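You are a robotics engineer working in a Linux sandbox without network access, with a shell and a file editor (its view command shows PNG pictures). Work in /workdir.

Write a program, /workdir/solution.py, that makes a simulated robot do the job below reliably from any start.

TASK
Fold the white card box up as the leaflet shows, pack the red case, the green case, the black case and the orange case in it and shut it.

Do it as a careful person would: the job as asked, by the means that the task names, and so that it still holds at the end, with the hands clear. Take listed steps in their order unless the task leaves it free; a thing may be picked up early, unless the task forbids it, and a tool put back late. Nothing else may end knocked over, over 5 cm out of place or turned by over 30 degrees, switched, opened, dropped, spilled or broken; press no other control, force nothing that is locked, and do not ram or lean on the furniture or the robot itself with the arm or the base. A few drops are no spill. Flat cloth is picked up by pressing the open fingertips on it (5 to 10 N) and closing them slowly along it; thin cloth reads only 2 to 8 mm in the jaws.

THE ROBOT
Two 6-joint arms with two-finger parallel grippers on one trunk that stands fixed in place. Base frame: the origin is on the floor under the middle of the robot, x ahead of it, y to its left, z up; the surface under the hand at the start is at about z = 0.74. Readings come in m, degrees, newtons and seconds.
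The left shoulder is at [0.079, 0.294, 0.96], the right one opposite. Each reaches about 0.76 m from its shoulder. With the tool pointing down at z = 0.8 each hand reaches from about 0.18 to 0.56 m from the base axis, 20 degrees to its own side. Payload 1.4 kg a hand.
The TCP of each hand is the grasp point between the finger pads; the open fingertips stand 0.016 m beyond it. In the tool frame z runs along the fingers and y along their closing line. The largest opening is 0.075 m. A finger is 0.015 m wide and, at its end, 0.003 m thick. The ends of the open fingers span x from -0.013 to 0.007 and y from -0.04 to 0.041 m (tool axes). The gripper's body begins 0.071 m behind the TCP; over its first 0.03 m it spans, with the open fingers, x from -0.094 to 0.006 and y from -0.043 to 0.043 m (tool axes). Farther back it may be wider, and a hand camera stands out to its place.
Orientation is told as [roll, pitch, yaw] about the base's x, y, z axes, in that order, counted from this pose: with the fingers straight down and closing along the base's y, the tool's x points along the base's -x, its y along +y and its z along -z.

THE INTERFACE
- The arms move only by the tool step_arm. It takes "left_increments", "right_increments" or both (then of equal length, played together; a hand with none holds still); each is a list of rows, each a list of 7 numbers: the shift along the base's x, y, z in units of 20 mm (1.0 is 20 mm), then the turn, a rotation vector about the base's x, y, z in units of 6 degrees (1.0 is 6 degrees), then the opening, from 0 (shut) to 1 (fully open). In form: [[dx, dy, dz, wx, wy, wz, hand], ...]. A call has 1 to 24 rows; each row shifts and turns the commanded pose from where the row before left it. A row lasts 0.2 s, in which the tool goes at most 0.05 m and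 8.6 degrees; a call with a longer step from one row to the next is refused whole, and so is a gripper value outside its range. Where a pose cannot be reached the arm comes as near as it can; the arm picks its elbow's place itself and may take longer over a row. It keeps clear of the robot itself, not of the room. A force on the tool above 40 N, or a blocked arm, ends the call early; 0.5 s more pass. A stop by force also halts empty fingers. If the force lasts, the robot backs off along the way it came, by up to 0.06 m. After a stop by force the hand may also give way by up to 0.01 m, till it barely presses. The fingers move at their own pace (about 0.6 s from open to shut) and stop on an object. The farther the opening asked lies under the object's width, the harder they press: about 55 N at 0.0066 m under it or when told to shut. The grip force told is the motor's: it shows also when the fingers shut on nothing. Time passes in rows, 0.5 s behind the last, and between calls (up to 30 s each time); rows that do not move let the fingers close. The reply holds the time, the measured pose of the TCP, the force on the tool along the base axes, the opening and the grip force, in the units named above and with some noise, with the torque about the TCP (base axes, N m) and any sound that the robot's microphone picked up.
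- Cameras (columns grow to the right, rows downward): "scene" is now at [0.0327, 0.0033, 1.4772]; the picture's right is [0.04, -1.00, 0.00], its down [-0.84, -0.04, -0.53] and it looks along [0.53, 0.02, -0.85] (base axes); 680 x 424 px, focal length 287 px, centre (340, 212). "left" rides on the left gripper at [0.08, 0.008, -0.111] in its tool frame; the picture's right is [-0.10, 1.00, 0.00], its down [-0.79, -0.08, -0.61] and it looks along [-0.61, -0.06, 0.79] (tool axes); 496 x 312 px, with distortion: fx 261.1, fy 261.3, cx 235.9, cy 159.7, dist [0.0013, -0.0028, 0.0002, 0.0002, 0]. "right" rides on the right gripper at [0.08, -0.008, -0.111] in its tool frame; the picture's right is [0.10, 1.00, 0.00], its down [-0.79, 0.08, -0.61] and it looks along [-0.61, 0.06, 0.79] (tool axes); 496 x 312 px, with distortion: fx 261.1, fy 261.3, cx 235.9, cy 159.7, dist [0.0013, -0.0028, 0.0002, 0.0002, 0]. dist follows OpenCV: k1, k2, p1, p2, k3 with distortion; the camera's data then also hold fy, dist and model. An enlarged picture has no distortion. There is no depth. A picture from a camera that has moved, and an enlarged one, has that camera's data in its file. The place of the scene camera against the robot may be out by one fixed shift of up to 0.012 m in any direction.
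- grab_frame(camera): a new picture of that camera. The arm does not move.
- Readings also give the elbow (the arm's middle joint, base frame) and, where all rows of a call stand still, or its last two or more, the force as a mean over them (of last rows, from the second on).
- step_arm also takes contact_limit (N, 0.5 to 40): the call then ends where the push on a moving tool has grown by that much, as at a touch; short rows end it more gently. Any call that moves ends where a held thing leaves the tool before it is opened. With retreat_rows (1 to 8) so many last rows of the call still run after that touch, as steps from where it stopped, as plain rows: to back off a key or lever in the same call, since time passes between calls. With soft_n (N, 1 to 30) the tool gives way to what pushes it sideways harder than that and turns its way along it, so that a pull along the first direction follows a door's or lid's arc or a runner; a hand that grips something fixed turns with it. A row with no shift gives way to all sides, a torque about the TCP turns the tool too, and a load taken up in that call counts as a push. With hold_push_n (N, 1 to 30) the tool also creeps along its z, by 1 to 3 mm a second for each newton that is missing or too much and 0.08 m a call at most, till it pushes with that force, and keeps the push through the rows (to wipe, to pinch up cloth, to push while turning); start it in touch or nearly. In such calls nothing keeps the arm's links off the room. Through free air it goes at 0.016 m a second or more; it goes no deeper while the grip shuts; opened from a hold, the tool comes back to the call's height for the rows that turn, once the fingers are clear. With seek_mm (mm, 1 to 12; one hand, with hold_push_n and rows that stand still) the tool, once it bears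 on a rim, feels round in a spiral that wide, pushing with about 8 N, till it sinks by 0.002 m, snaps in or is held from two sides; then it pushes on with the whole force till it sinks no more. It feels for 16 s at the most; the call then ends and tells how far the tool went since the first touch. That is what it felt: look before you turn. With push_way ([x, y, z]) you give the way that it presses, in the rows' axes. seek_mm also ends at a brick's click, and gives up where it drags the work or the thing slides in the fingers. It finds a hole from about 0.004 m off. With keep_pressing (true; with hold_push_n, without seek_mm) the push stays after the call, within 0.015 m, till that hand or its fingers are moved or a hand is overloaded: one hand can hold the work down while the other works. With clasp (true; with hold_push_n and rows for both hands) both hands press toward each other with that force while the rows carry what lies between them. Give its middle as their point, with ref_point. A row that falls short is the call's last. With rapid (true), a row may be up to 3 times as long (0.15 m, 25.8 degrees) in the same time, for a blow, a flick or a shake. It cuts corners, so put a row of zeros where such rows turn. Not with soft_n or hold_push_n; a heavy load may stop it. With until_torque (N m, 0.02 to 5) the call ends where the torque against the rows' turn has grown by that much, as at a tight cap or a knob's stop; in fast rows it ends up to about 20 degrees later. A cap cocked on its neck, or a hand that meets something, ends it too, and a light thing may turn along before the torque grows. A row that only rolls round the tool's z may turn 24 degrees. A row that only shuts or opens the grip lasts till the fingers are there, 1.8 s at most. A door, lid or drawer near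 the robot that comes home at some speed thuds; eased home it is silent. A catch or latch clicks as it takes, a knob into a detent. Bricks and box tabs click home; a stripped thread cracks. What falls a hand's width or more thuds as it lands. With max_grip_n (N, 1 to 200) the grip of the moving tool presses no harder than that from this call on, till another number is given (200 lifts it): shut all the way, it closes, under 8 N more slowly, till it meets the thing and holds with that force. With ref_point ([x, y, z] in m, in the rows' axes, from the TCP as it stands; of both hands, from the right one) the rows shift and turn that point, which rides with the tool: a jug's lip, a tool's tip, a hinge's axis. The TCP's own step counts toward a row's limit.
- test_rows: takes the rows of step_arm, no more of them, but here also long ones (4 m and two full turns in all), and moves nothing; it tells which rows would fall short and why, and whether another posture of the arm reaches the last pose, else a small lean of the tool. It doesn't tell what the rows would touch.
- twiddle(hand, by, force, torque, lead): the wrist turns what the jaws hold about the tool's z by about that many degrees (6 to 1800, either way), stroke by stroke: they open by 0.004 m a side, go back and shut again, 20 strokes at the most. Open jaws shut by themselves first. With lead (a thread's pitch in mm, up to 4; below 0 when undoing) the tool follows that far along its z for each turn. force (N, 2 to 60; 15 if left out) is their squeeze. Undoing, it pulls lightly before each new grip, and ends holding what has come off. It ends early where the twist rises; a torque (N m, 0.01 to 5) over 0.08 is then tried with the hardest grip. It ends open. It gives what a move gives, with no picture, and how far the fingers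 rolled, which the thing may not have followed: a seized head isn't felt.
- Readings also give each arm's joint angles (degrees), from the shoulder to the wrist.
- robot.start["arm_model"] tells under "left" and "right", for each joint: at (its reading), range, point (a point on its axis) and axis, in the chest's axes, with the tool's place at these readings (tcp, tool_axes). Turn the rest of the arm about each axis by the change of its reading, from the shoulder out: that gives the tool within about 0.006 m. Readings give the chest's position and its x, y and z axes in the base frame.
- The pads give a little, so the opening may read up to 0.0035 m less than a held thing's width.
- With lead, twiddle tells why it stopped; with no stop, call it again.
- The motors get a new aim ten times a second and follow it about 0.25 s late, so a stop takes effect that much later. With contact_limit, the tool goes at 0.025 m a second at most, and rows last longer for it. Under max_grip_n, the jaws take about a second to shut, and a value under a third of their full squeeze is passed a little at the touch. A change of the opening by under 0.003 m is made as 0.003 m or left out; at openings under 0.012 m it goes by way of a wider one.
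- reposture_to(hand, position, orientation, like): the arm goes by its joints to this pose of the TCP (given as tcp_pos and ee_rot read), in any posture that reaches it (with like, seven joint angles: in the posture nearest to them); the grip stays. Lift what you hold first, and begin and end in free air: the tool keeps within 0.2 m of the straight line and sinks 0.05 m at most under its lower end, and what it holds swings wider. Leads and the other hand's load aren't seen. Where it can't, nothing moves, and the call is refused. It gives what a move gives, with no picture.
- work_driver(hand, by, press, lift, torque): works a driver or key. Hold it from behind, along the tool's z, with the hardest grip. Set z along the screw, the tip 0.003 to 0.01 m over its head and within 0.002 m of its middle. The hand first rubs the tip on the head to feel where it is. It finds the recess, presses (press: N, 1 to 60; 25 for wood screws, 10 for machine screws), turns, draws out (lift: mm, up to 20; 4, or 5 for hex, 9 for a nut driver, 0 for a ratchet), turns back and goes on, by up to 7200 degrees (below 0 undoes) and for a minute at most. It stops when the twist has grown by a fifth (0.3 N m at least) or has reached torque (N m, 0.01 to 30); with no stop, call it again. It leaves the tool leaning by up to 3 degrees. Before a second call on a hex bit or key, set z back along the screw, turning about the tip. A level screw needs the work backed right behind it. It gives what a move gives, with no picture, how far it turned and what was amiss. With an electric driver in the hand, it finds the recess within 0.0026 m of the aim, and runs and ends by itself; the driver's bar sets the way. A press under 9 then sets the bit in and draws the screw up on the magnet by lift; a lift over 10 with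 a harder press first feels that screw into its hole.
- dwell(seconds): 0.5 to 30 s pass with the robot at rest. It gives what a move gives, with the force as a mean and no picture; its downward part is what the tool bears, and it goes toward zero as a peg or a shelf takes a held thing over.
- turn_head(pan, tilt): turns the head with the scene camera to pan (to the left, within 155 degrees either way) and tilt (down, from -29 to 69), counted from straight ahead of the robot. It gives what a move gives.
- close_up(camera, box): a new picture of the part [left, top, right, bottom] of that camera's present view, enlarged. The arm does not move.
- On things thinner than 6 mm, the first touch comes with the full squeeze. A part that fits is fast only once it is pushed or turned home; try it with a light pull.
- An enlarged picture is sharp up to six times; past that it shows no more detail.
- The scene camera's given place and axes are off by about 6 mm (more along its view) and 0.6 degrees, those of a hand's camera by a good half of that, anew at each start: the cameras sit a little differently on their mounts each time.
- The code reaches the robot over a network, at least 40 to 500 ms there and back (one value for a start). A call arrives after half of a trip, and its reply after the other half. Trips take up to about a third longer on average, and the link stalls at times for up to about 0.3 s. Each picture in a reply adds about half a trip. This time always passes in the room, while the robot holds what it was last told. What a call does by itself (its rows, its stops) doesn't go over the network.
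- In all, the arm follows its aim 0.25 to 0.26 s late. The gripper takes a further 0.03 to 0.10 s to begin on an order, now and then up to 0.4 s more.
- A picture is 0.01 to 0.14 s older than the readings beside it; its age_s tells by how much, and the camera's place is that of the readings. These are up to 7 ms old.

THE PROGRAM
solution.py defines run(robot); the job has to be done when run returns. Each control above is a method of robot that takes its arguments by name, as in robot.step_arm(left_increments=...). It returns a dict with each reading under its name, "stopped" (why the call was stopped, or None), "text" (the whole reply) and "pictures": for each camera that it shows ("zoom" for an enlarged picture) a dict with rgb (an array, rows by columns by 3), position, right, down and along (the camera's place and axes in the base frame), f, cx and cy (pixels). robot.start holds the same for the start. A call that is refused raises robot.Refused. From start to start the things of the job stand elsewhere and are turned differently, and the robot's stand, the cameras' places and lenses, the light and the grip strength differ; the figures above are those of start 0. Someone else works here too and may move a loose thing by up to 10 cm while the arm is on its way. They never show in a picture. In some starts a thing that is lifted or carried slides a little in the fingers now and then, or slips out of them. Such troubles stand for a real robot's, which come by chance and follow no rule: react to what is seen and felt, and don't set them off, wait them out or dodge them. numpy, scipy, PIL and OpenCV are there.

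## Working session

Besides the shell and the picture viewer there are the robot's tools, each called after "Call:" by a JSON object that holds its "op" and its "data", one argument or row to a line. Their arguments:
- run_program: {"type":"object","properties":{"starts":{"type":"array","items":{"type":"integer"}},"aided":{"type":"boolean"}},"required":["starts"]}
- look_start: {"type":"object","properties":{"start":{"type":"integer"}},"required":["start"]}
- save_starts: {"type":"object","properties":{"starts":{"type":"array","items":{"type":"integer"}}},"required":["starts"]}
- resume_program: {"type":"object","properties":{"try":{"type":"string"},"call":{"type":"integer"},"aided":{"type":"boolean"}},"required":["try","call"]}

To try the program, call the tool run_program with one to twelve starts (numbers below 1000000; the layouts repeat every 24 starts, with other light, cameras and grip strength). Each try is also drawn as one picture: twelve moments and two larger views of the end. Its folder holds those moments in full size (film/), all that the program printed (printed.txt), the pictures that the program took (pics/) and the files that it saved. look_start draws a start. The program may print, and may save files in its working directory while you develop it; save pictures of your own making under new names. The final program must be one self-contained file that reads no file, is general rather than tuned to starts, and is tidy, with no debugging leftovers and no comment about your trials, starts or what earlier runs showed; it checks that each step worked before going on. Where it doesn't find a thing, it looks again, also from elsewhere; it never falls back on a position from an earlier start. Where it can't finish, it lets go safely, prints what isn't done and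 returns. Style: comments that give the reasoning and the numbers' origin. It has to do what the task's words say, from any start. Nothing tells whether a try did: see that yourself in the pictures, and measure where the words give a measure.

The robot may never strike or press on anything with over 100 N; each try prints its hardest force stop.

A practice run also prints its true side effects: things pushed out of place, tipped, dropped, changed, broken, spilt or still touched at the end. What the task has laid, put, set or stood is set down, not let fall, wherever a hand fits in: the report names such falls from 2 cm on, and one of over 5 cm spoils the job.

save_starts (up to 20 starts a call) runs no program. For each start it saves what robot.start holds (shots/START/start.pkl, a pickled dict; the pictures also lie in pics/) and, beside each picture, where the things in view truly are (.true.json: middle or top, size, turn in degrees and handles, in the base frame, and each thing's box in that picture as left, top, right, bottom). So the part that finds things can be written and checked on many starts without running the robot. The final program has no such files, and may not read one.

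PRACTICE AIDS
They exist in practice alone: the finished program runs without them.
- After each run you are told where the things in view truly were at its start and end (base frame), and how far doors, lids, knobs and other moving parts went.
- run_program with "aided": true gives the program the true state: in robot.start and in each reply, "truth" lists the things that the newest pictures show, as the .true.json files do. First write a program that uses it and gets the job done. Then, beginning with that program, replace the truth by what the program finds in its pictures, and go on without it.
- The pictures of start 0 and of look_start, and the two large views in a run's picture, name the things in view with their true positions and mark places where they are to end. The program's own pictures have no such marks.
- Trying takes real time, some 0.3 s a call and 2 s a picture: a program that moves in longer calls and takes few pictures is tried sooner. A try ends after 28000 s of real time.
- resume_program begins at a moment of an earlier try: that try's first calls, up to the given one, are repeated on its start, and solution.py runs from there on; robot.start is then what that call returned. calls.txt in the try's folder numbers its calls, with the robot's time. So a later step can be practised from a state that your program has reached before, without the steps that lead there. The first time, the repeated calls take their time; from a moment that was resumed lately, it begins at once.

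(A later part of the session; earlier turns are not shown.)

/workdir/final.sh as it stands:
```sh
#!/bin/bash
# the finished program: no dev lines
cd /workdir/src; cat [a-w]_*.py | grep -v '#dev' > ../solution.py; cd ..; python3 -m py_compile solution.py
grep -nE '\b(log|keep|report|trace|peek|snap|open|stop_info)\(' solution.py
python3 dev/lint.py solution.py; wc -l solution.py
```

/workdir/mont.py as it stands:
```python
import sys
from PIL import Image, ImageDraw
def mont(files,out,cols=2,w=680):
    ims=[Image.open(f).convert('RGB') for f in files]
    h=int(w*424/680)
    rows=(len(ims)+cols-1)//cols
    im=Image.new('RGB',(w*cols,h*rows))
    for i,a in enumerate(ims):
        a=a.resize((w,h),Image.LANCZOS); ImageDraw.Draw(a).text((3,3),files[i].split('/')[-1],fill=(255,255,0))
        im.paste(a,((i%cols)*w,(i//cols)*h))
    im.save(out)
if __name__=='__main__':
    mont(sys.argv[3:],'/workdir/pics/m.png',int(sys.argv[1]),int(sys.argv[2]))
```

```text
truly, at the end (base frame, m): white card box middle [0.363, 0.021, 0.741], turned -12.0 degrees; red case middle [0.4, 0.039, 0.752], turned 168.0 degrees; white card box inside top [0.363, 0.022, 0.743], turned -12.0 degrees; green case middle [0.339, 0.057, 0.752], turned -11.0 degrees; black case middle [0.332, 0.008, 0.752], turned 167.0 degrees; orange case middle [0.388, -0.008, 0.752], turned -102.0 degrees; slim brass core middle [0.29, -0.43, 0.751], turned -90.0 degrees; stout brass core middle [0.29, -0.49, 0.751], turned -90.0 degrees; yellow mould half middle [0.38, -0.46, 0.748], turned -90.0 degrees; brass sprue bush middle [0.47, -0.46, 0.762], turned -90.0 degrees; bush block middle [0.47, -0.46, 0.75], turned -90.0 degrees; pressure plate middle [0.275, -0.6, 0.744], turned -90.0 degrees; mould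 clamp middle [0.41, -0.6, 0.776], turned -90.0 degrees; white card box back wall middle [0.376, 0.082, 0.763], turned to 87.3 degrees (shut 90.0, open 0.0); white card box left lid wing middle [0.284, 0.043, 0.765], turned to 90.6 degrees (shut 90.0, open 0.0); white card box left side middle [0.278, 0.039, 0.763], turned to 89.8 degrees (shut 90.0, open 0.0)
truly, parts that move: white card box left front ear turns from 90 (shut) to 0 (open) degrees: -0 at the start, -0.8 to 142 on the way, 89.5 at the end; white card box inner wall turns from 90 (shut) to 0 (open) degrees: 0 at the start, 0 to 108.9 on the way, 85.3 at the end; white card box wall top turns from 90 (shut) to 0 (open) degrees: -0 at the start, -0 to 95.4 on the way, 93.8 at the end; white card box front wall turns from 90 (shut) to 0 (open) degrees: -0 at the start, -0 to 90.8 on the way, 89.3 at the end; white card box left side turns from 90 (shut) to 0 (open) degrees: 0 at the start, 0 to 134.6 on the way, 89.8 at the end; white card box right front ear turns from 90 (shut) to 0 (open) degrees: -0 at the start, -0.3 to 148.6 on the way, 89.5 at the end; white card box right side turns from 90 (shut) to 0 (open) degrees: 0 at the start, 0 to 134.3 on the way, 89.7 at the end; white card box left back ear turns from 90 (shut) to 0 (open) degrees: 0 at the start, -0.8 to 172 on the way, 89.3 at the end
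Trying again: practice drop
Trying again: practice drop
Trying again: practice drop
Trying again: practice drop
The box is folded, packed and shut.

start 20: the program ran to its end; ended at 1440 s after 1001 calls; force stops 0; side effects: red case was let fall 2 cm into its place; picture: runs/151_start20/film.png
truly, at the start (base frame, m): white card box middle [0.489, -0.075, 0.741], turned -57.0 degrees; red case middle [0.431, 0.104, 0.749], turned -176.0 degrees; white card box inside top [0.49, -0.074, 0.743], turned -57.0 degrees; green case middle [0.655, 0.164, 0.749], turned -156.0 degrees; black case middle [0.599, -0.304, 0.749], turned -43.0 degrees; orange case middle [0.531, -0.351, 0.749], turned -73.0 degrees; stout brass core middle [0.44, -0.49, 0.751], turned -90.0 degrees; slim brass core middle [0.44, -0.43, 0.751], turned -90.0 degrees; pressure plate middle [0.425, -0.6, 0.744], turned -90.0 degrees; thumb nut middle [0.44, -0.715, 0.747], turned -90.0 degrees; yellow mould half middle [0.53, -0.46, 0.748], turned -90.0 degrees; mould clamp middle [0.56, -0.6, 0.776], turned -90.0 degrees; thumb nut middle [0.44, -0.78, 0.747], turned -90.0 degrees; brass sprue bush middle [0.62, -0.46, 0.762], turned -90.0 degrees
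truly, at the end (base frame, m): white card box middle [0.442, 0.02, 0.741], turned -14.0 degrees; red case middle [0.435, 0.072, 0.763], turned 149.0 degrees; white card box inside top [0.443, 0.021, 0.743], turned -14.0 degrees; green case middle [0.514, 0.389, 0.749], turned -135.0 degrees; black case middle [0.599, -0.304, 0.749], turned -43.0 degrees; orange case middle [0.531, -0.351, 0.749], turned -73.0 degrees; slim brass core middle [0.44, -0.43, 0.751], turned -90.0 degrees; stout brass core middle [0.44, -0.49, 0.751], turned -90.0 degrees; white card box left lid wing middle [0.402, 0.198, 0.757], turned to 93.5 degrees (shut 90.0, open 0.0); white card box lid flap middle [0.496, 0.242, 0.754], turned to 48.3 degrees (shut 90.0, open 0.0); pressure plate middle [0.425, -0.6, 0.744], turned -90.0 degrees; yellow mould half middle [0.53, -0.46, 0.748], turned -90.0 degrees; white card box lid middle [0.48, 0.177, 0.742], turned to 0.0 degrees (shut 90.0, open 0.0); white card box left back ear middle [0.396, 0.093, 0.763], turned to 86.3 degrees (shut 90.0, open 0.0); white card box left side middle [0.358, 0.04, 0.763], turned to 89.0 degrees (shut 90.0, open 0.0); white card box back wall middle [0.462, 0.101, 0.741], turned to 0.0 degrees (shut 90.0, open 0.0)
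truly, parts that move: white card box inner wall turns from 90 (shut) to 0 (open) degrees: 0 at the start, 0 to 108.8 on the way, 97.1 at the end; white card box right front ear turns from 90 (shut) to 0 (open) degrees: -0 at the start, -0.1 to 139.7 on the way, 89.5 at the end; white card box wall top turns from 90 (shut) to 0 (open) degrees: -0 at the start, -0 to 97.9 on the way, 81.8 at the end; white card box front wall turns from 90 (shut) to 0 (open) degrees: -0 at the start, -0 to 90.5 on the way, 89.4 at the end; white card box left side turns from 90 (shut) to 0 (open) degrees: 0 at the start, 0 to 137.7 on the way, 89 at the end; white card box left front ear turns from 90 (shut) to 0 (open) degrees: -0 at the start, -6.7 to 140.7 on the way, 89.5 at the end; white card box left back ear turns from 90 (shut) to 0 (open) degrees: 0 at the start, -6.7 to 172 on the way, 86.3 at the end; white card box back wall turns from 90 (shut) to 0 (open) degrees: -0 at the start, -0.3 to 0.6 on the way, 0 at the end
Trying again: practice drop
Trying again: the red case is not to be seen
Trying again: the red case is not to be seen
Trying again: the red case is not to be seen
Trying again: the red case is not to be seen
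Trying again: the red case is not to be seen
Trying again: the red case is not to be seen
Trying again: the red case is not to be seen
Trying again: the red case is not to be seen
Trying again: the red case is not to be seen
Trying again: the red case is not to be seen
Trying again: the red case is not to be seen
Trying again: the red case is not to be seen
Trying again: the red case is not to be seen
Trying again: the red case is not to be seen
Giving up: the red case is not to be seen. Not done: red, green, black, orange, lid.

start 22: the program ran to its end; ended at 1397 s after 901 calls; force stops 0; side effects: red case was let fall 5 cm into its place; picture: runs/151_start22/film.png
truly, at the start (base frame, m): white card box middle [0.407, 0.13, 0.741], turned -96.0 degrees; red case middle [0.44, 0.378, 0.749], turned 170.0 degrees; white card box inside top [0.409, 0.13, 0.743], turned -96.0 degrees; green case middle [0.275, 0.281, 0.749], turned -52.0 degrees; black case middle [0.334, -0.126, 0.749], turned -47.0 degrees; orange case middle [0.652, -0.092, 0.749], turned -27.0 degrees; white card box left front ear middle [0.333, 0.246, 0.741], turned to -0.0 degrees (shut 90.0, open 0.0); white card box right front ear middle [0.311, 0.031, 0.741], turned to -0.0 degrees (shut 90.0, open 0.0); white card box front wall middle [0.324, 0.138, 0.741], turned to -0.0 degrees (shut 90.0, open 0.0); white card box wall top middle [0.299, 0.14, 0.741], turned to -0.0 degrees (shut 90.0, open 0.0); white card box inner wall middle [0.275, 0.143, 0.741], turned to 0.0 degrees (shut 90.0, open 0.0); white card box left side middle [0.418, 0.237, 0.741], turned to 0.0 degrees (shut 90.0, open 0.0); white card box right side middle [0.396, 0.022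, 0.741], turned to 0.0 degrees (shut 90.0, open 0.0); white card box left back ear middle [0.5, 0.229, 0.741], turned to 0.0 degrees (shut 90.0, open 0.0); white card box back wall middle [0.49, 0.122, 0.741], turned to -0.0 degrees (shut 90.0, open 0.0); white card box right back ear middle [0.479, 0.014, 0.741], turned to 0.0 degrees (shut 90.0, open 0.0)
truly, at the end (base frame, m): white card box middle [0.383, 0.049, 0.741], turned -1.0 degrees; red case middle [0.416, 0.078, 0.752], turned 88.0 degrees; white card box inside top [0.383, 0.051, 0.743], turned -1.0 degrees; green case middle [0.357, 0.078, 0.752], turned 178.0 degrees; orange case middle [0.413, 0.027, 0.752], turned -92.0 degrees; pressure plate middle [0.325, -0.4, 0.744], turned -90.0 degrees; stout brass core middle [0.34, -0.29, 0.751], turned -90.0 degrees; thumb nut middle [0.34, -0.515, 0.747], turned -90.0 degrees; slim brass core middle [0.34, -0.23, 0.751], turned -90.0 degrees; mould clamp middle [0.46, -0.4, 0.776], turned -90.0 degrees; thumb nut middle [0.34, -0.58, 0.747], turned -90.0 degrees; yellow mould half middle [0.43, -0.26, 0.748], turned -90.0 degrees; pink mould half middle [0.43, -0.545, 0.748], turned -90.0 degrees; brass sprue bush middle [0.52, -0.26, 0.762], turned -90.0 degrees; bush block middle [0.52, -0.26, 0.75], turned -90.0 degrees; white card box left back ear middle [0.322, 0.109, 0.763], turned to 89.3 degrees (shut 90.0, open 0.0)
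truly, parts that move: white card box left front ear turns from 90 (shut) to 0 (open) degrees: -0 at the start, -0 to 143.2 on the way, 89.5 at the end; white card box right front ear turns from 90 (shut) to 0 (open) degrees: -0 at the start, -0.6 to 142 on the way, 89.5 at the end; white card box front wall turns from 90 (shut) to 0 (open) degrees: -0 at the start, -0 to 92 on the way, 89.3 at the end; white card box wall top turns from 90 (shut) to 0 (open) degrees: -0 at the start, -0 to 97.8 on the way, 93.5 at the end; white card box inner wall turns from 90 (shut) to 0 (open) degrees: 0 at the start, 0 to 109 on the way, 85.5 at the end; white card box left side turns from 90 (shut) to 0 (open) degrees: 0 at the start, 0 to 130.6 on the way, 89.7 at the end; white card box right side turns from 90 (shut) to 0 (open) degrees: 0 at the start, 0 to 134.5 on the way, 89.7 at the end; white card box left back ear turns from 90 (shut) to 0 (open) degrees: 0 at the start, 0 to 172 on the way, 89.3 at the end
Trying again: the red case has been moved
Trying again: practice drop
Trying again: practice drop
Trying again: a move was cut short: stopped in row 6 (right hand): the held thing left the tool; the commanded pose is now the measured one
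Trying again: practice drop
The box is folded, packed and shut.

start 23: the program ran to its end; ended at 1539 s after 1289 calls; force stops 0; side effects: red case was let fall 4 cm into its place; black case was let fall 5 cm into its place; picture: runs/151_start23/film.png
truly, at the start (base frame, m): white card box middle [0.459, 0.054, 0.741], turned -66.0 degrees; red case middle [0.325, 0.235, 0.749], turned 25.0 degrees; white card box inside top [0.461, 0.055, 0.743], turned -66.0 degrees; green case middle [0.41, 0.276, 0.749], turned 50.0 degrees; black case middle [0.325, -0.134, 0.749], turned -124.0 degrees; orange case middle [0.648, -0.16, 0.749], turned -38.0 degrees; white card box inner wall middle [0.338, 0.0, 0.741], turned to 0.0 degrees (shut 90.0, open 0.0); white card box right front ear middle [0.425, -0.079, 0.741], turned to -0.0 degrees (shut 90.0, open 0.0); white card box wall top middle [0.36, 0.01, 0.741], turned to -0.0 degrees (shut 90.0, open 0.0); white card box front wall middle [0.383, 0.02, 0.741], turned to -0.0 degrees (shut 90.0, open 0.0); slim brass core middle [0.34, -0.28, 0.751], turned -90.0 degrees; white card box left front ear middle [0.337, 0.118, 0.741], turned to -0.0 degrees (shut 90.0, open 0.0); white card box right side middle [0.503, -0.045, 0.741], turned to 0.0 degrees (shut 90.0, open 0.0); white card box left side middle [0.415, 0.153, 0.741], turned to 0.0 degrees (shut 90.0, open 0.0); stout brass core middle [0.34, -0.34, 0.751], turned -90.0 degrees; yellow mould half middle [0.43, -0.31, 0.748], turned -90.0 degrees
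truly, at the end (base frame, m): white card box middle [0.385, 0.028, 0.741], turned -2.0 degrees; red case middle [0.358, 0.059, 0.752], turned -92.0 degrees; white card box inside top [0.385, 0.03, 0.743], turned -2.0 degrees; green case middle [0.417, 0.028, 0.762], turned 92.0 degrees; black case middle [0.353, 0.004, 0.752], turned -103.0 degrees; orange case middle [0.648, -0.16, 0.749], turned -38.0 degrees; stout brass core middle [0.34, -0.34, 0.751], turned -90.0 degrees; pressure plate middle [0.325, -0.45, 0.744], turned -90.0 degrees; slim brass core middle [0.34, -0.28, 0.751], turned -90.0 degrees; white card box lid flap middle [0.392, 0.257, 0.754], turned to 48.3 degrees (shut 90.0, open 0.0); thumb nut middle [0.34, -0.565, 0.747], turned -90.0 degrees; yellow mould half middle [0.43, -0.31, 0.748], turned -90.0 degrees; white card box left lid wing middle [0.308, 0.195, 0.757], turned to 91.1 degrees (shut 90.0, open 0.0); mould clamp middle [0.46, -0.45, 0.776], turned -90.0 degrees; thumb nut middle [0.34, -0.63, 0.747], turned -90.0 degrees; white card box lid middle [0.389, 0.19, 0.742], turned to -0.0 degrees (shut 90.0, open 0.0)
truly, parts that move: white card box inner wall turns from 90 (shut) to 0 (open) degrees: 0 at the start, 0 to 110 on the way, 98.4 at the end; white card box right front ear turns from 90 (shut) to 0 (open) degrees: -0 at the start, -0 to 138.5 on the way, 89.5 at the end; white card box wall top turns from 90 (shut) to 0 (open) degrees: -0 at the start, -0 to 97.8 on the way, 80.6 at the end; white card box front wall turns from 90 (shut) to 0 (open) degrees: -0 at the start, -0 to 93.3 on the way, 89.4 at the end; white card box left front ear turns from 90 (shut) to 0 (open) degrees: -0 at the start, -0.2 to 137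 on the way, 89.5 at the end; white card box right side turns from 90 (shut) to 0 (open) degrees: 0 at the start, 0 to 130.2 on the way, 88.5 at the end; white card box left side turns from 90 (shut) to 0 (open) degrees: 0 at the start, 0 to 133.9 on the way, 88.5 at the end; white card box back wall turns from 90 (shut) to 0 (open) degrees: -0 at the start, -1.1 to 0.2 on the way, 0 at the end
Trying again: practice drop
Trying again: practice drop
Trying again: practice drop
Trying again: the black case is not to be seen
Trying again: the black case is not to be seen
Trying again: the black case is not to be seen
Trying again: the black case is not to be seen
Trying again: the black case is not to be seen
Trying again: the black case is not to be seen
Trying again: the black case is not to be seen
Trying again: the black case is not to be seen
Trying again: the black case is not to be seen
Trying again: the black case is not to be seen
Trying again: the black case is not to be seen
Trying again: the black case is not to be seen
Giving up: the black case is not to be seen. Not done: black, orange, lid.
```

```bash
cd /workdir && ./final.sh | tail -3; for s in 5 9 20 23 12 2; do echo "=== $s"; sed -n '/DROP/,$p' runs/151_start$s/log.txt | grep -E "^P|MOVE|DROP|TRUE|!!|aside|draw|STOP" | uniq | cut -c1-150 | head -34; done
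```

```text
unknown self attributes ['CELL', 'REACH', 'RISE', 'SPAN', 'TILT']
long lines 0
2571 solution.py
=== 5
  DROP red [139. -13.  22.]
!! Trying again: practice drop
P19 call 677 t 1030 cpu 47: ['red'] 1
  MOVE red left from [140. -14.   3.]  to [ 29. -30.  10.] gripR [  0.   0. -90.]
P20 call 701 t 1063 cpu 48: ['green'] 0
  MOVE green left from [ 320. -120.    0.]  to [29. 30. 10.] gripR [ 0.  0. 90.]
  DROP green [113. -51.  57.]
!! Trying again: practice drop
P21 call 722 t 1090 cpu 49: ['green'] 1
  MOVE green left from [114. -51.   3.]  to [29. 30. 10.] gripR [  0. -15.   0.]
P22 call 744 t 1122 cpu 51: ['black'] 0
  MOVE black right from [-269.  -86.    0.]  to [-20. -30.  10.] gripR [ 0.  0. 90.]
  DROP black [-141.  -80.   22.]
!! Trying again: practice drop
P23 call 768 t 1150 cpu 52: ['black'] 1
  MOVE black right from [-138.  -83.    0.]  to [-20. -30.  10.] gripR [ 0.  0. 90.]
P24 call 793 t 1183 cpu 53: ['orange'] 0
  MOVE orange right from [-258.   14.    0.]  to [-20.  30.  10.] gripR [  0.   0. 180.]
  DROP orange [-88.   6.  62.]
!! Trying again: practice drop
P25 call 818 t 1213 cpu 55: ['orange'] 1
  MOVE orange left from [-89.   5.   0.]  to [-20.  30.  10.] gripR [  0. -15. -70.]
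!! Trying again: the orange case has been moved
P26 call 841 t 1238 cpu 56: ['orange'] 2
  MOVE orange left from [-89.   5.   0.]  to [-20.  30.  10.] gripR [  0. -15. -70.]
!! Trying again: the orange case has been moved
P27 call 863 t 1263 cpu 58: ['orange'] 3
  MOVE orange left from [-89.   5.   0.]  to [-20.  30.  10.] gripR [  0. -15. -70.]
!! Trying again: the orange case has been moved
P28 call 885 t 1287 cpu 59: ['orange'] 4
  MOVE orange left from [-89.   5.   0.]  to [-20.  30.  10.] gripR [  0. -15. -70.]
!! Trying again: the orange case has been moved
P29 call 907 t 1311 cpu 61: ['orange'] 5
  MOVE orange left from [-89.   5.   0.]  to [-20.  30.  10.] gripR [  0. -15. -70.]
=== 9
  DROP red [24. 22. 59.]
!! Trying again: practice drop
P18 call 637 t 922 cpu 46: ['green'] 0
  MOVE green left from [304. -36.   0.]  to [-20. -30.  10.] gripR [ 0.  0. 90.]
  DROP green [-20. -30.  58.]
!! Trying again: practice drop
P19 call 664 t 961 cpu 48: ['black'] 0
  MOVE black right from [-246.  -14.    0.]  to [-20.  30.  10.] gripR [  0.   0. 180.]
  DROP black [-71.  -0.  62.]
!! Trying again: practice drop
   TRUE black [-74.  -2.  19.] tilt 90 seen [-74.  -2.  22.]
P20 call 689 t 990 cpu 50: ['black'] 1
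  MOVE black right from [-74.  -2.   3.] standing to [ 29. -30.  10.] gripR [  0. -42.   0.]
   TRUE black [ 33. -30.  22.] tilt 90 seen [ 34. -31.  22.]
P21 call 712 t 1021 cpu 51: ['orange'] 0
  MOVE orange right from [-123. -239.    0.]  to [-20.  30.  10.] gripR [  0. -30.   0.]
  DROP orange [-33. -72.  60.]
!! Trying again: practice drop
   TRUE black [ 34. -30.  22.] tilt 90 seen [ 34. -31.  22.]
   TRUE orange [-33. -60.  22.] tilt 90 seen [-34. -63.  22.]
P22 call 735 t 1049 cpu 53: ['orange'] 1
!! Trying again: there is no room for the hands
   TRUE black [ 33. -30.  22.] tilt 90 seen [ 33. -31.  22.]
   TRUE orange [-34. -60.  22.] tilt 90 seen [-34. -63.  22.]
P23 call 740 t 1049 cpu 55: ['orange'] 2
!! Trying again: there is no room for the hands
   TRUE black [ 33. -30.  22.] tilt 90 seen [ 34. -31.  22.]
   TRUE orange [-33. -60.  22.] tilt 90 seen [-34. -64.  22.]
P24 call 745 t 1049 cpu 58: ['orange'] 3
!! Trying again: there is no room for the hands
   TRUE black [ 33. -30.  22.] tilt 90 seen [ 34. -31.  22.]
   TRUE orange [-33. -60.  22.] tilt 90 seen [-34. -63.  22.]
P25 call 750 t 1049 cpu 61: ['orange'] 4
!! Trying again: there is no room for the hands
=== 20
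  DROP red [43. 28. 61.]
!! Trying again: practice drop
   TRUE red [50. 20. 23.] tilt 49 seen None
!! Trying again: the red case is not to be seen
   TRUE red [50. 20. 23.] tilt 49 seen None
!! Trying again: the red case is not to be seen
   TRUE red [50. 20. 23.] tilt 49 seen None
!! Trying again: the red case is not to be seen
   TRUE red [50. 20. 23.] tilt 49 seen None
!! Trying again: the red case is not to be seen
   TRUE red [50. 20. 23.] tilt 49 seen None
!! Trying again: the red case is not to be seen
   TRUE red [50. 20. 23.] tilt 49 seen None
!! Trying again: the red case is not to be seen
   TRUE red [50. 20. 23.] tilt 49 seen None
!! Trying again: the red case is not to be seen
   TRUE red [50. 20. 23.] tilt 49 seen None
!! Trying again: the red case is not to be seen
   TRUE red [50. 20. 23.] tilt 49 seen None
!! Trying again: the red case is not to be seen
   TRUE red [50. 20. 23.] tilt 49 seen None
!! Trying again: the red case is not to be seen
   TRUE red [50. 20. 23.] tilt 49 seen None
!! Trying again: the red case is not to be seen
   TRUE red [50. 20. 23.] tilt 49 seen None
!! Trying again: the red case is not to be seen
   TRUE red [50. 20. 23.] tilt 49 seen None
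!! Trying again: the red case is not to be seen
   TRUE red [50. 20. 23.] tilt 49 seen None
!! Trying again: the red case is not to be seen
   TRUE red [50. 20. 23.] tilt 49 seen None
!! Giving up: the red case is not to be seen. Not done: red, green, black, orange, lid.
=== 23
  DROP red [56. 19. 59.]
!! Trying again: practice drop
P19 call 665 t 1054 cpu 47: ['red'] 1
  MOVE red left from [55. 16.  3.]  to [29. 30. 10.] gripR [0. 0. 0.]
P20 call 689 t 1086 cpu 48: ['green'] 0
  MOVE green left from [363. -19.   0.]  to [ 29. -30.  10.] gripR [ 0.  0. 90.]
  DROP green [168. -64.  52.]
!! Trying again: practice drop
   TRUE green [159. -46.  22.] tilt 90 seen [161. -51.  12.]
P21 call 712 t 1116 cpu 49: ['green'] 1
  MOVE green left from [161. -51.   3.]  to [-20. -30.  10.] gripR [  0. -30.   0.]
   TRUE green [  2. -32.  22.] tilt 90 seen [  1. -33.  22.]
P22 call 739 t 1154 cpu 51: ['black'] 0
  MOVE black right from [-255.   62.    0.]  to [-20.  30.  10.] gripR [   0.    0. -160.]
  DROP black [-20.  30.  61.]
!! Trying again: practice drop
   TRUE green [  1. -32.  22.] tilt 90 seen [  1. -32.  22.]
   TRUE black [-24.  32.  12.] tilt 0 seen None
!! Trying again: the black case is not to be seen
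   TRUE green [  2. -32.  22.] tilt 90 seen [  1. -33.  22.]
   TRUE black [-24.  32.  12.] tilt 0 seen None
!! Trying again: the black case is not to be seen
   TRUE green [  2. -32.  22.] tilt 90 seen [  1. -32.  22.]
   TRUE black [-24.  32.  12.] tilt 0 seen None
!! Trying again: the black case is not to be seen
   TRUE green [  2. -32.  22.] tilt 90 seen [  1. -33.  22.]
   TRUE black [-24.  32.  12.] tilt 0 seen None
!! Trying again: the black case is not to be seen
   TRUE green [  2. -32.  22.] tilt 90 seen [  1. -32.  22.]
   TRUE black [-24.  32.  12.] tilt 0 seen None
!! Trying again: the black case is not to be seen
   TRUE green [  2. -32.  22.] tilt 90 seen [  1. -33.  22.]
   TRUE black [-24.  32.  12.] tilt 0 seen None
!! Trying again: the black case is not to be seen
=== 12
  DROP red [172.  -6.  22.]
!! Trying again: practice drop
   TRUE orange [ 317. -106.    9.] tilt 0 seen [ 322. -109.    9.]
P23 call 731 t 1210 cpu 56: ['red'] 1
  MOVE red left from [173.  -5.   3.]  to [ 29. -30.  10.] gripR [  0.   0. -90.]
   TRUE orange [ 317. -106.    9.] tilt 0 seen [ 322. -109.    9.]
P24 call 756 t 1246 cpu 58: ['green'] 0
  MOVE green left from [346. -20.   0.]  to [29. 30. 10.] gripR [0. 0. 0.]
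  DROP green [162. -27.  52.]
!! Trying again: practice drop
   TRUE orange [ 317. -106.    9.] tilt 0 seen [ 322. -109.    9.]
P25 call 778 t 1279 cpu 59: ['green'] 1
  MOVE green left from [162. -24.   3.]  to [29. 30. 10.] gripR [  0.   0. -90.]
   TRUE orange [ 317. -106.    9.] tilt 0 seen [ 322. -109.    9.]
P26 call 804 t 1314 cpu 60: ['black'] 0
  MOVE black right from [-257.   91.    0.]  to [-20.  30.  10.] gripR [   0.    0. -160.]
!! Trying again: the fingers missed the black case
   TRUE orange [ 317. -106.    9.] tilt 0 seen [ 322. -109.    9.]
P27 call 826 t 1347 cpu 61: ['black'] 1
  MOVE black right from [-260.   92.    0.]  to [-20.  30.  10.] gripR [ 0.  0. 90.]
  DROP black [-20.  30.  61.]
!! Trying again: practice drop
   TRUE orange [ 317. -106.    9.] tilt 0 seen [ 322. -109.    9.]
P28 call 851 t 1383 cpu 63: ['orange'] 0
  MOVE orange left from [ 322. -109.    0.]  to [-20. -30.  10.] gripR [  0. -15.  90.]
  DROP orange [  5. -46.  60.]
!! Trying again: practice drop
   TRUE orange [ -1. -40.  22.] tilt 42 seen [  1. -46.  12.]
P29 call 875 t 1418 cpu 65: ['orange'] 1
!! Trying again: there is no room for the hands
   TRUE orange [ -1. -40.  22.] tilt 42 seen [  1. -46.  12.]
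P30 call 880 t 1418 cpu 68: ['orange'] 2
!! Trying again: there is no room for the hands
   TRUE orange [ -1. -40.  22.] tilt 42 seen [  1. -46.  12.]
=== 2
  DROP red [ 68. -49.  62.]
!! Trying again: practice drop
   TRUE red [ 82. -50.  22.] tilt 90 seen None
!! Trying again: the red case is not to be seen
   TRUE red [ 82. -50.  22.] tilt 90 seen None
!! Trying again: the red case is not to be seen
   TRUE red [ 82. -50.  22.] tilt 90 seen [ 82. -51.  22.]
P16 call 658 t 927 cpu 44: ['red'] 1
  MOVE red left from [ 82. -51.   3.] standing to [-20. -30.  10.] gripR [  0. -30.   0.]
   TRUE red [-18. -27.  22.] tilt 90 seen [-18. -29.  22.]
P17 call 684 t 959 cpu 45: ['green'] 0
  draw left [0.77 0.07 0.75] [ 0.75 -0.25 -0.62] [0.46 0.87 0.2 ] [36.11 -5.89 11.22] [1.37 0.3  1.98]
   TRUE red [-18. -27.  22.] tilt 90 seen [-18. -29.  22.]
P18 call 699 t 989 cpu 47: ['green'] 1
  draw left [0.72 0.07 0.75] [ 0.67 -0.23 -0.71] [-0.06  0.93 -0.35] [ 34.43 -17.06  12.12] [ 0.33 -0.02  7.23]
   TRUE red [-18. -27.  22.] tilt 90 seen [-18. -29.  22.]
P19 call 714 t 1018 cpu 49: ['green'] 2
  MOVE green left from [  85. -203.    0.]  to [-20.  30.  10.] gripR [  0. -30.   0.]
  DROP green [  37. -130.   64.]
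!! Trying again: practice drop
   TRUE red [-18. -27.  22.] tilt 90 seen [-18. -29.  22.]
P20 call 739 t 1049 cpu 51: ['green'] 3
  MOVE green left from [  37. -126.    0.]  to [ 29. -30.  10.] gripR [  0. -15.   0.]
   TRUE red [-18. -27.  22.] tilt 90 seen [-18. -29.  22.]
P21 call 767 t 1085 cpu 52: ['black'] 0
  MOVE black right from [-292.  -25.    0.]  to [-20.  30.  10.] gripR [ 0.  0. 90.]
  DROP black [-83.  -4.  60.]
!! Trying again: practice drop
   TRUE red [-18. -27.  22.] tilt 90 seen [-18. -29.  22.]
   TRUE black [-101.    5.   19.] tilt 90 seen [-100.    4.   19.]
P22 call 798 t 1115 cpu 55: ['black'] 1
  MOVE black left from [-100.    4.    0.] standing to [29. 30. 10.] gripR [  0. -15.   0.]
   TRUE red [-18. -27.  22.] tilt 90 seen [-18. -29.  22.]
   TRUE black [34. 34. 22.] tilt 90 seen [34. 32. 22.]
```

```bash
cd /workdir && F=""; for s in 5 9 20 23; do F="$F $(ls runs/151_start$s/s[0-9]*.png | tail -1)"; done; F="$F $(ls runs/151_start12/s[0-9]*.png | tail -3 | head -1) runs/151_start2/s17.png"; F="$F $(ls runs/151_start5/pics/*_left.png | sort -t/ -k4 -n | tail -3)"; echo $F; python3 mont.py 3 640 $F; sed -n '/^P25/,/^P26/p' runs/151_start5/log.txt | cut -c1-140; echo ---; sed -n '/DROP black/,$p' runs/151_start23/log.txt | grep -v "^ s" | head -42 | cut -c1-120; echo ---; sed -n '/DROP red/,$p' runs/151_start2/log.txt | head -12 | cut -c1-120;  echo ---; sed -n '/DROP red/,$p' runs/151_start20/log.txt | head -10 | cut -c1-120
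```

```text
runs/151_start5/s33.png runs/151_start9/s30.png runs/151_start20/s35.png runs/151_start23/s36.png runs/151_start12/s32.png runs/151_start2/s17.png runs/151_start5/pics/986_left.png runs/151_start5/pics/1004_left.png runs/151_start5/pics/1009_left.png
P25 call 818 t 1213 cpu 55: ['orange'] 1
  MOVE orange left from [-89.   5.   0.]  to [-20.  30.  10.] gripR [  0. -15. -70.]
    share 0.67
    fit orange  (0.3665, -0.0902, 68.2) 0.49
   seen orange [0. 0.]
    share 0.29
    fit orange  (0.3668, -0.0999, 81.3) 0.72
    fit orange  (0.3769, -0.0741, 68.9) 0.73
   seen orange None
!! Trying again: the orange case has been moved
 s27 (0.3828, 0.0169, 86.9) [-0.2  0.9 -0.1] [0. 0.] fw=90 wt=90 iw=90 flap=47/51 ls=90 lfe=90 lbe=89 lw=97 rs=90 rfe=90 rbe=90 rw=95
    share 0.94
    fit black  (0.4093, -0.0045, -3.4) 0.07
    fit orange  (0.3731, -0.0718, 63.7) 0.05
P26 call 841 t 1238 cpu 56: ['orange'] 2
---
  DROP black [-20.  30.  61.]
!! Trying again: practice drop
    share 1.0
    fit green standing (0.4179, 0.0277, 88.5) 0.11
    fit black  (0.3908, 0.5317, 20.9) 1.03
    fit black standing (0.3859, 0.5269, 86.3) 1.5
    fit black  (0.3536, 0.0029, 76.9) 0.28
    fit black standing (0.3492, 0.0028, 173.9) 0.45
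    fit black  (0.4022, -0.5210, 72.0) 0.84
    fit black standing (0.3947, -0.5145, 95.5) 0.85
    fit black  (0.3511, 0.0030, -9.9) 0.32
    fit black standing (0.3444, 0.0035, 152.9) 0.56
    fit black  (0.4842, -0.5376, 72.4) 1.14
    fit black standing (0.4875, -0.5392, 105.2) 1.35
    fit black  (0.3535, 0.0030, 76.8) 0.28
    fit black standing (0.3496, 0.0029, -3.4) 0.44
    fit black  (0.3532, 0.0030, 77.2) 0.28
    fit black standing (0.3459, 0.0038, 159.6) 0.58
    fit black  (0.3907, 0.5316, 21.5) 1.02
    fit black standing (0.3861, 0.5269, 86.3) 1.5
    fit black  (0.3535, 0.0029, 76.8) 0.28
    fit black standing (0.3492, 0.0029, 173.8) 0.45
    fit black  (0.4024, -0.5208, 72.4) 0.83
    fit black standing (0.3947, -0.5148, 95.4) 0.85
    fit black  (0.3512, 0.0030, -10.0) 0.32
    fit black standing (0.3445, 0.0035, 154.0) 0.55
    fit black  (0.4840, -0.5374, 74.5) 1.13
    fit black standing (0.4872, -0.5392, 106.5) 1.34
    fit black  (0.3535, 0.0030, 76.8) 0.28
    fit black standing (0.3496, 0.0029, -3.2) 0.44
    fit black  (0.3533, 0.0030, 77.2) 0.28
    fit black standing (0.3459, 0.0037, 160.6) 0.58
    fit black  (0.4432, 0.0737, 9.4) 1.0
    fit black standing (0.4429, 0.0739, 99.7) 1.0
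    fit black  (0.4570, -0.0292, -4.9) 1.0
    fit black standing (0.4535, -0.0328, 84.2) 1.01
    fit black  (0.7551, -0.3005, 66.4) 1.0
    fit black  (0.3054, 0.0583, 40.7) 1.2
    fit black standing (0.3001, 0.0595, 167.8) 1.02
    fit black  (0.3534, 0.0030, 76.6) 0.27
    fit black standing (0.3490, 0.0030, 173.6) 0.58
    fit black  (0.3062, 0.0697, 32.1) 0.99
---
  DROP red [ 68. -49.  62.]
!! Trying again: practice drop
 s17 (0.4220, 0.0246, 89.0) [ 1.  -0.4 -0. ] [0. 0.] fw=90 wt=90 iw=90 flap=47 ls=90 lfe=90 lbe=87 lw=92 rs=90 rfe=90 rb
    fit red  (0.4817, 0.0978, 2.1) 0.44
    fit red standing (0.4749, 0.0970, 11.4) 0.57
    fit red  (0.4815, 0.0978, 3.0) 0.44
    fit red standing (0.4749, 0.0969, 11.2) 0.57
    fit red  (0.4817, 0.0976, 2.0) 0.44
    fit red standing (0.4751, 0.0971, 11.8) 0.57
    fit red  (0.4816, 0.0978, 3.1) 0.44
    fit red standing (0.4748, 0.0968, 10.7) 0.57
    fit red  (0.4816, 0.0978, 3.1) 0.44
---
  DROP red [43. 28. 61.]
!! Trying again: practice drop
 s21 (0.4423, 0.0185, 76.2) [ 0.1 -1.5 -0.2] [0. 0.] fw=90 wt=90 iw=90 flap=49 lfe=90 lbe=87 lw=96 rs=90 rfe=90 rbe=91 r
    fit red  (0.4415, 0.0725, 29.8) 0.33
    fit red standing (0.4349, 0.0715, 156.5) 0.26
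    fit red  (0.4411, 0.0725, 32.2) 0.33
    fit red standing (0.4347, 0.0714, 158.2) 0.26
    fit red  (0.4412, 0.0727, 31.6) 0.33
    fit red standing (0.4348, 0.0714, 155.6) 0.26
    fit red  (0.4412, 0.0725, 30.6) 0.33
```

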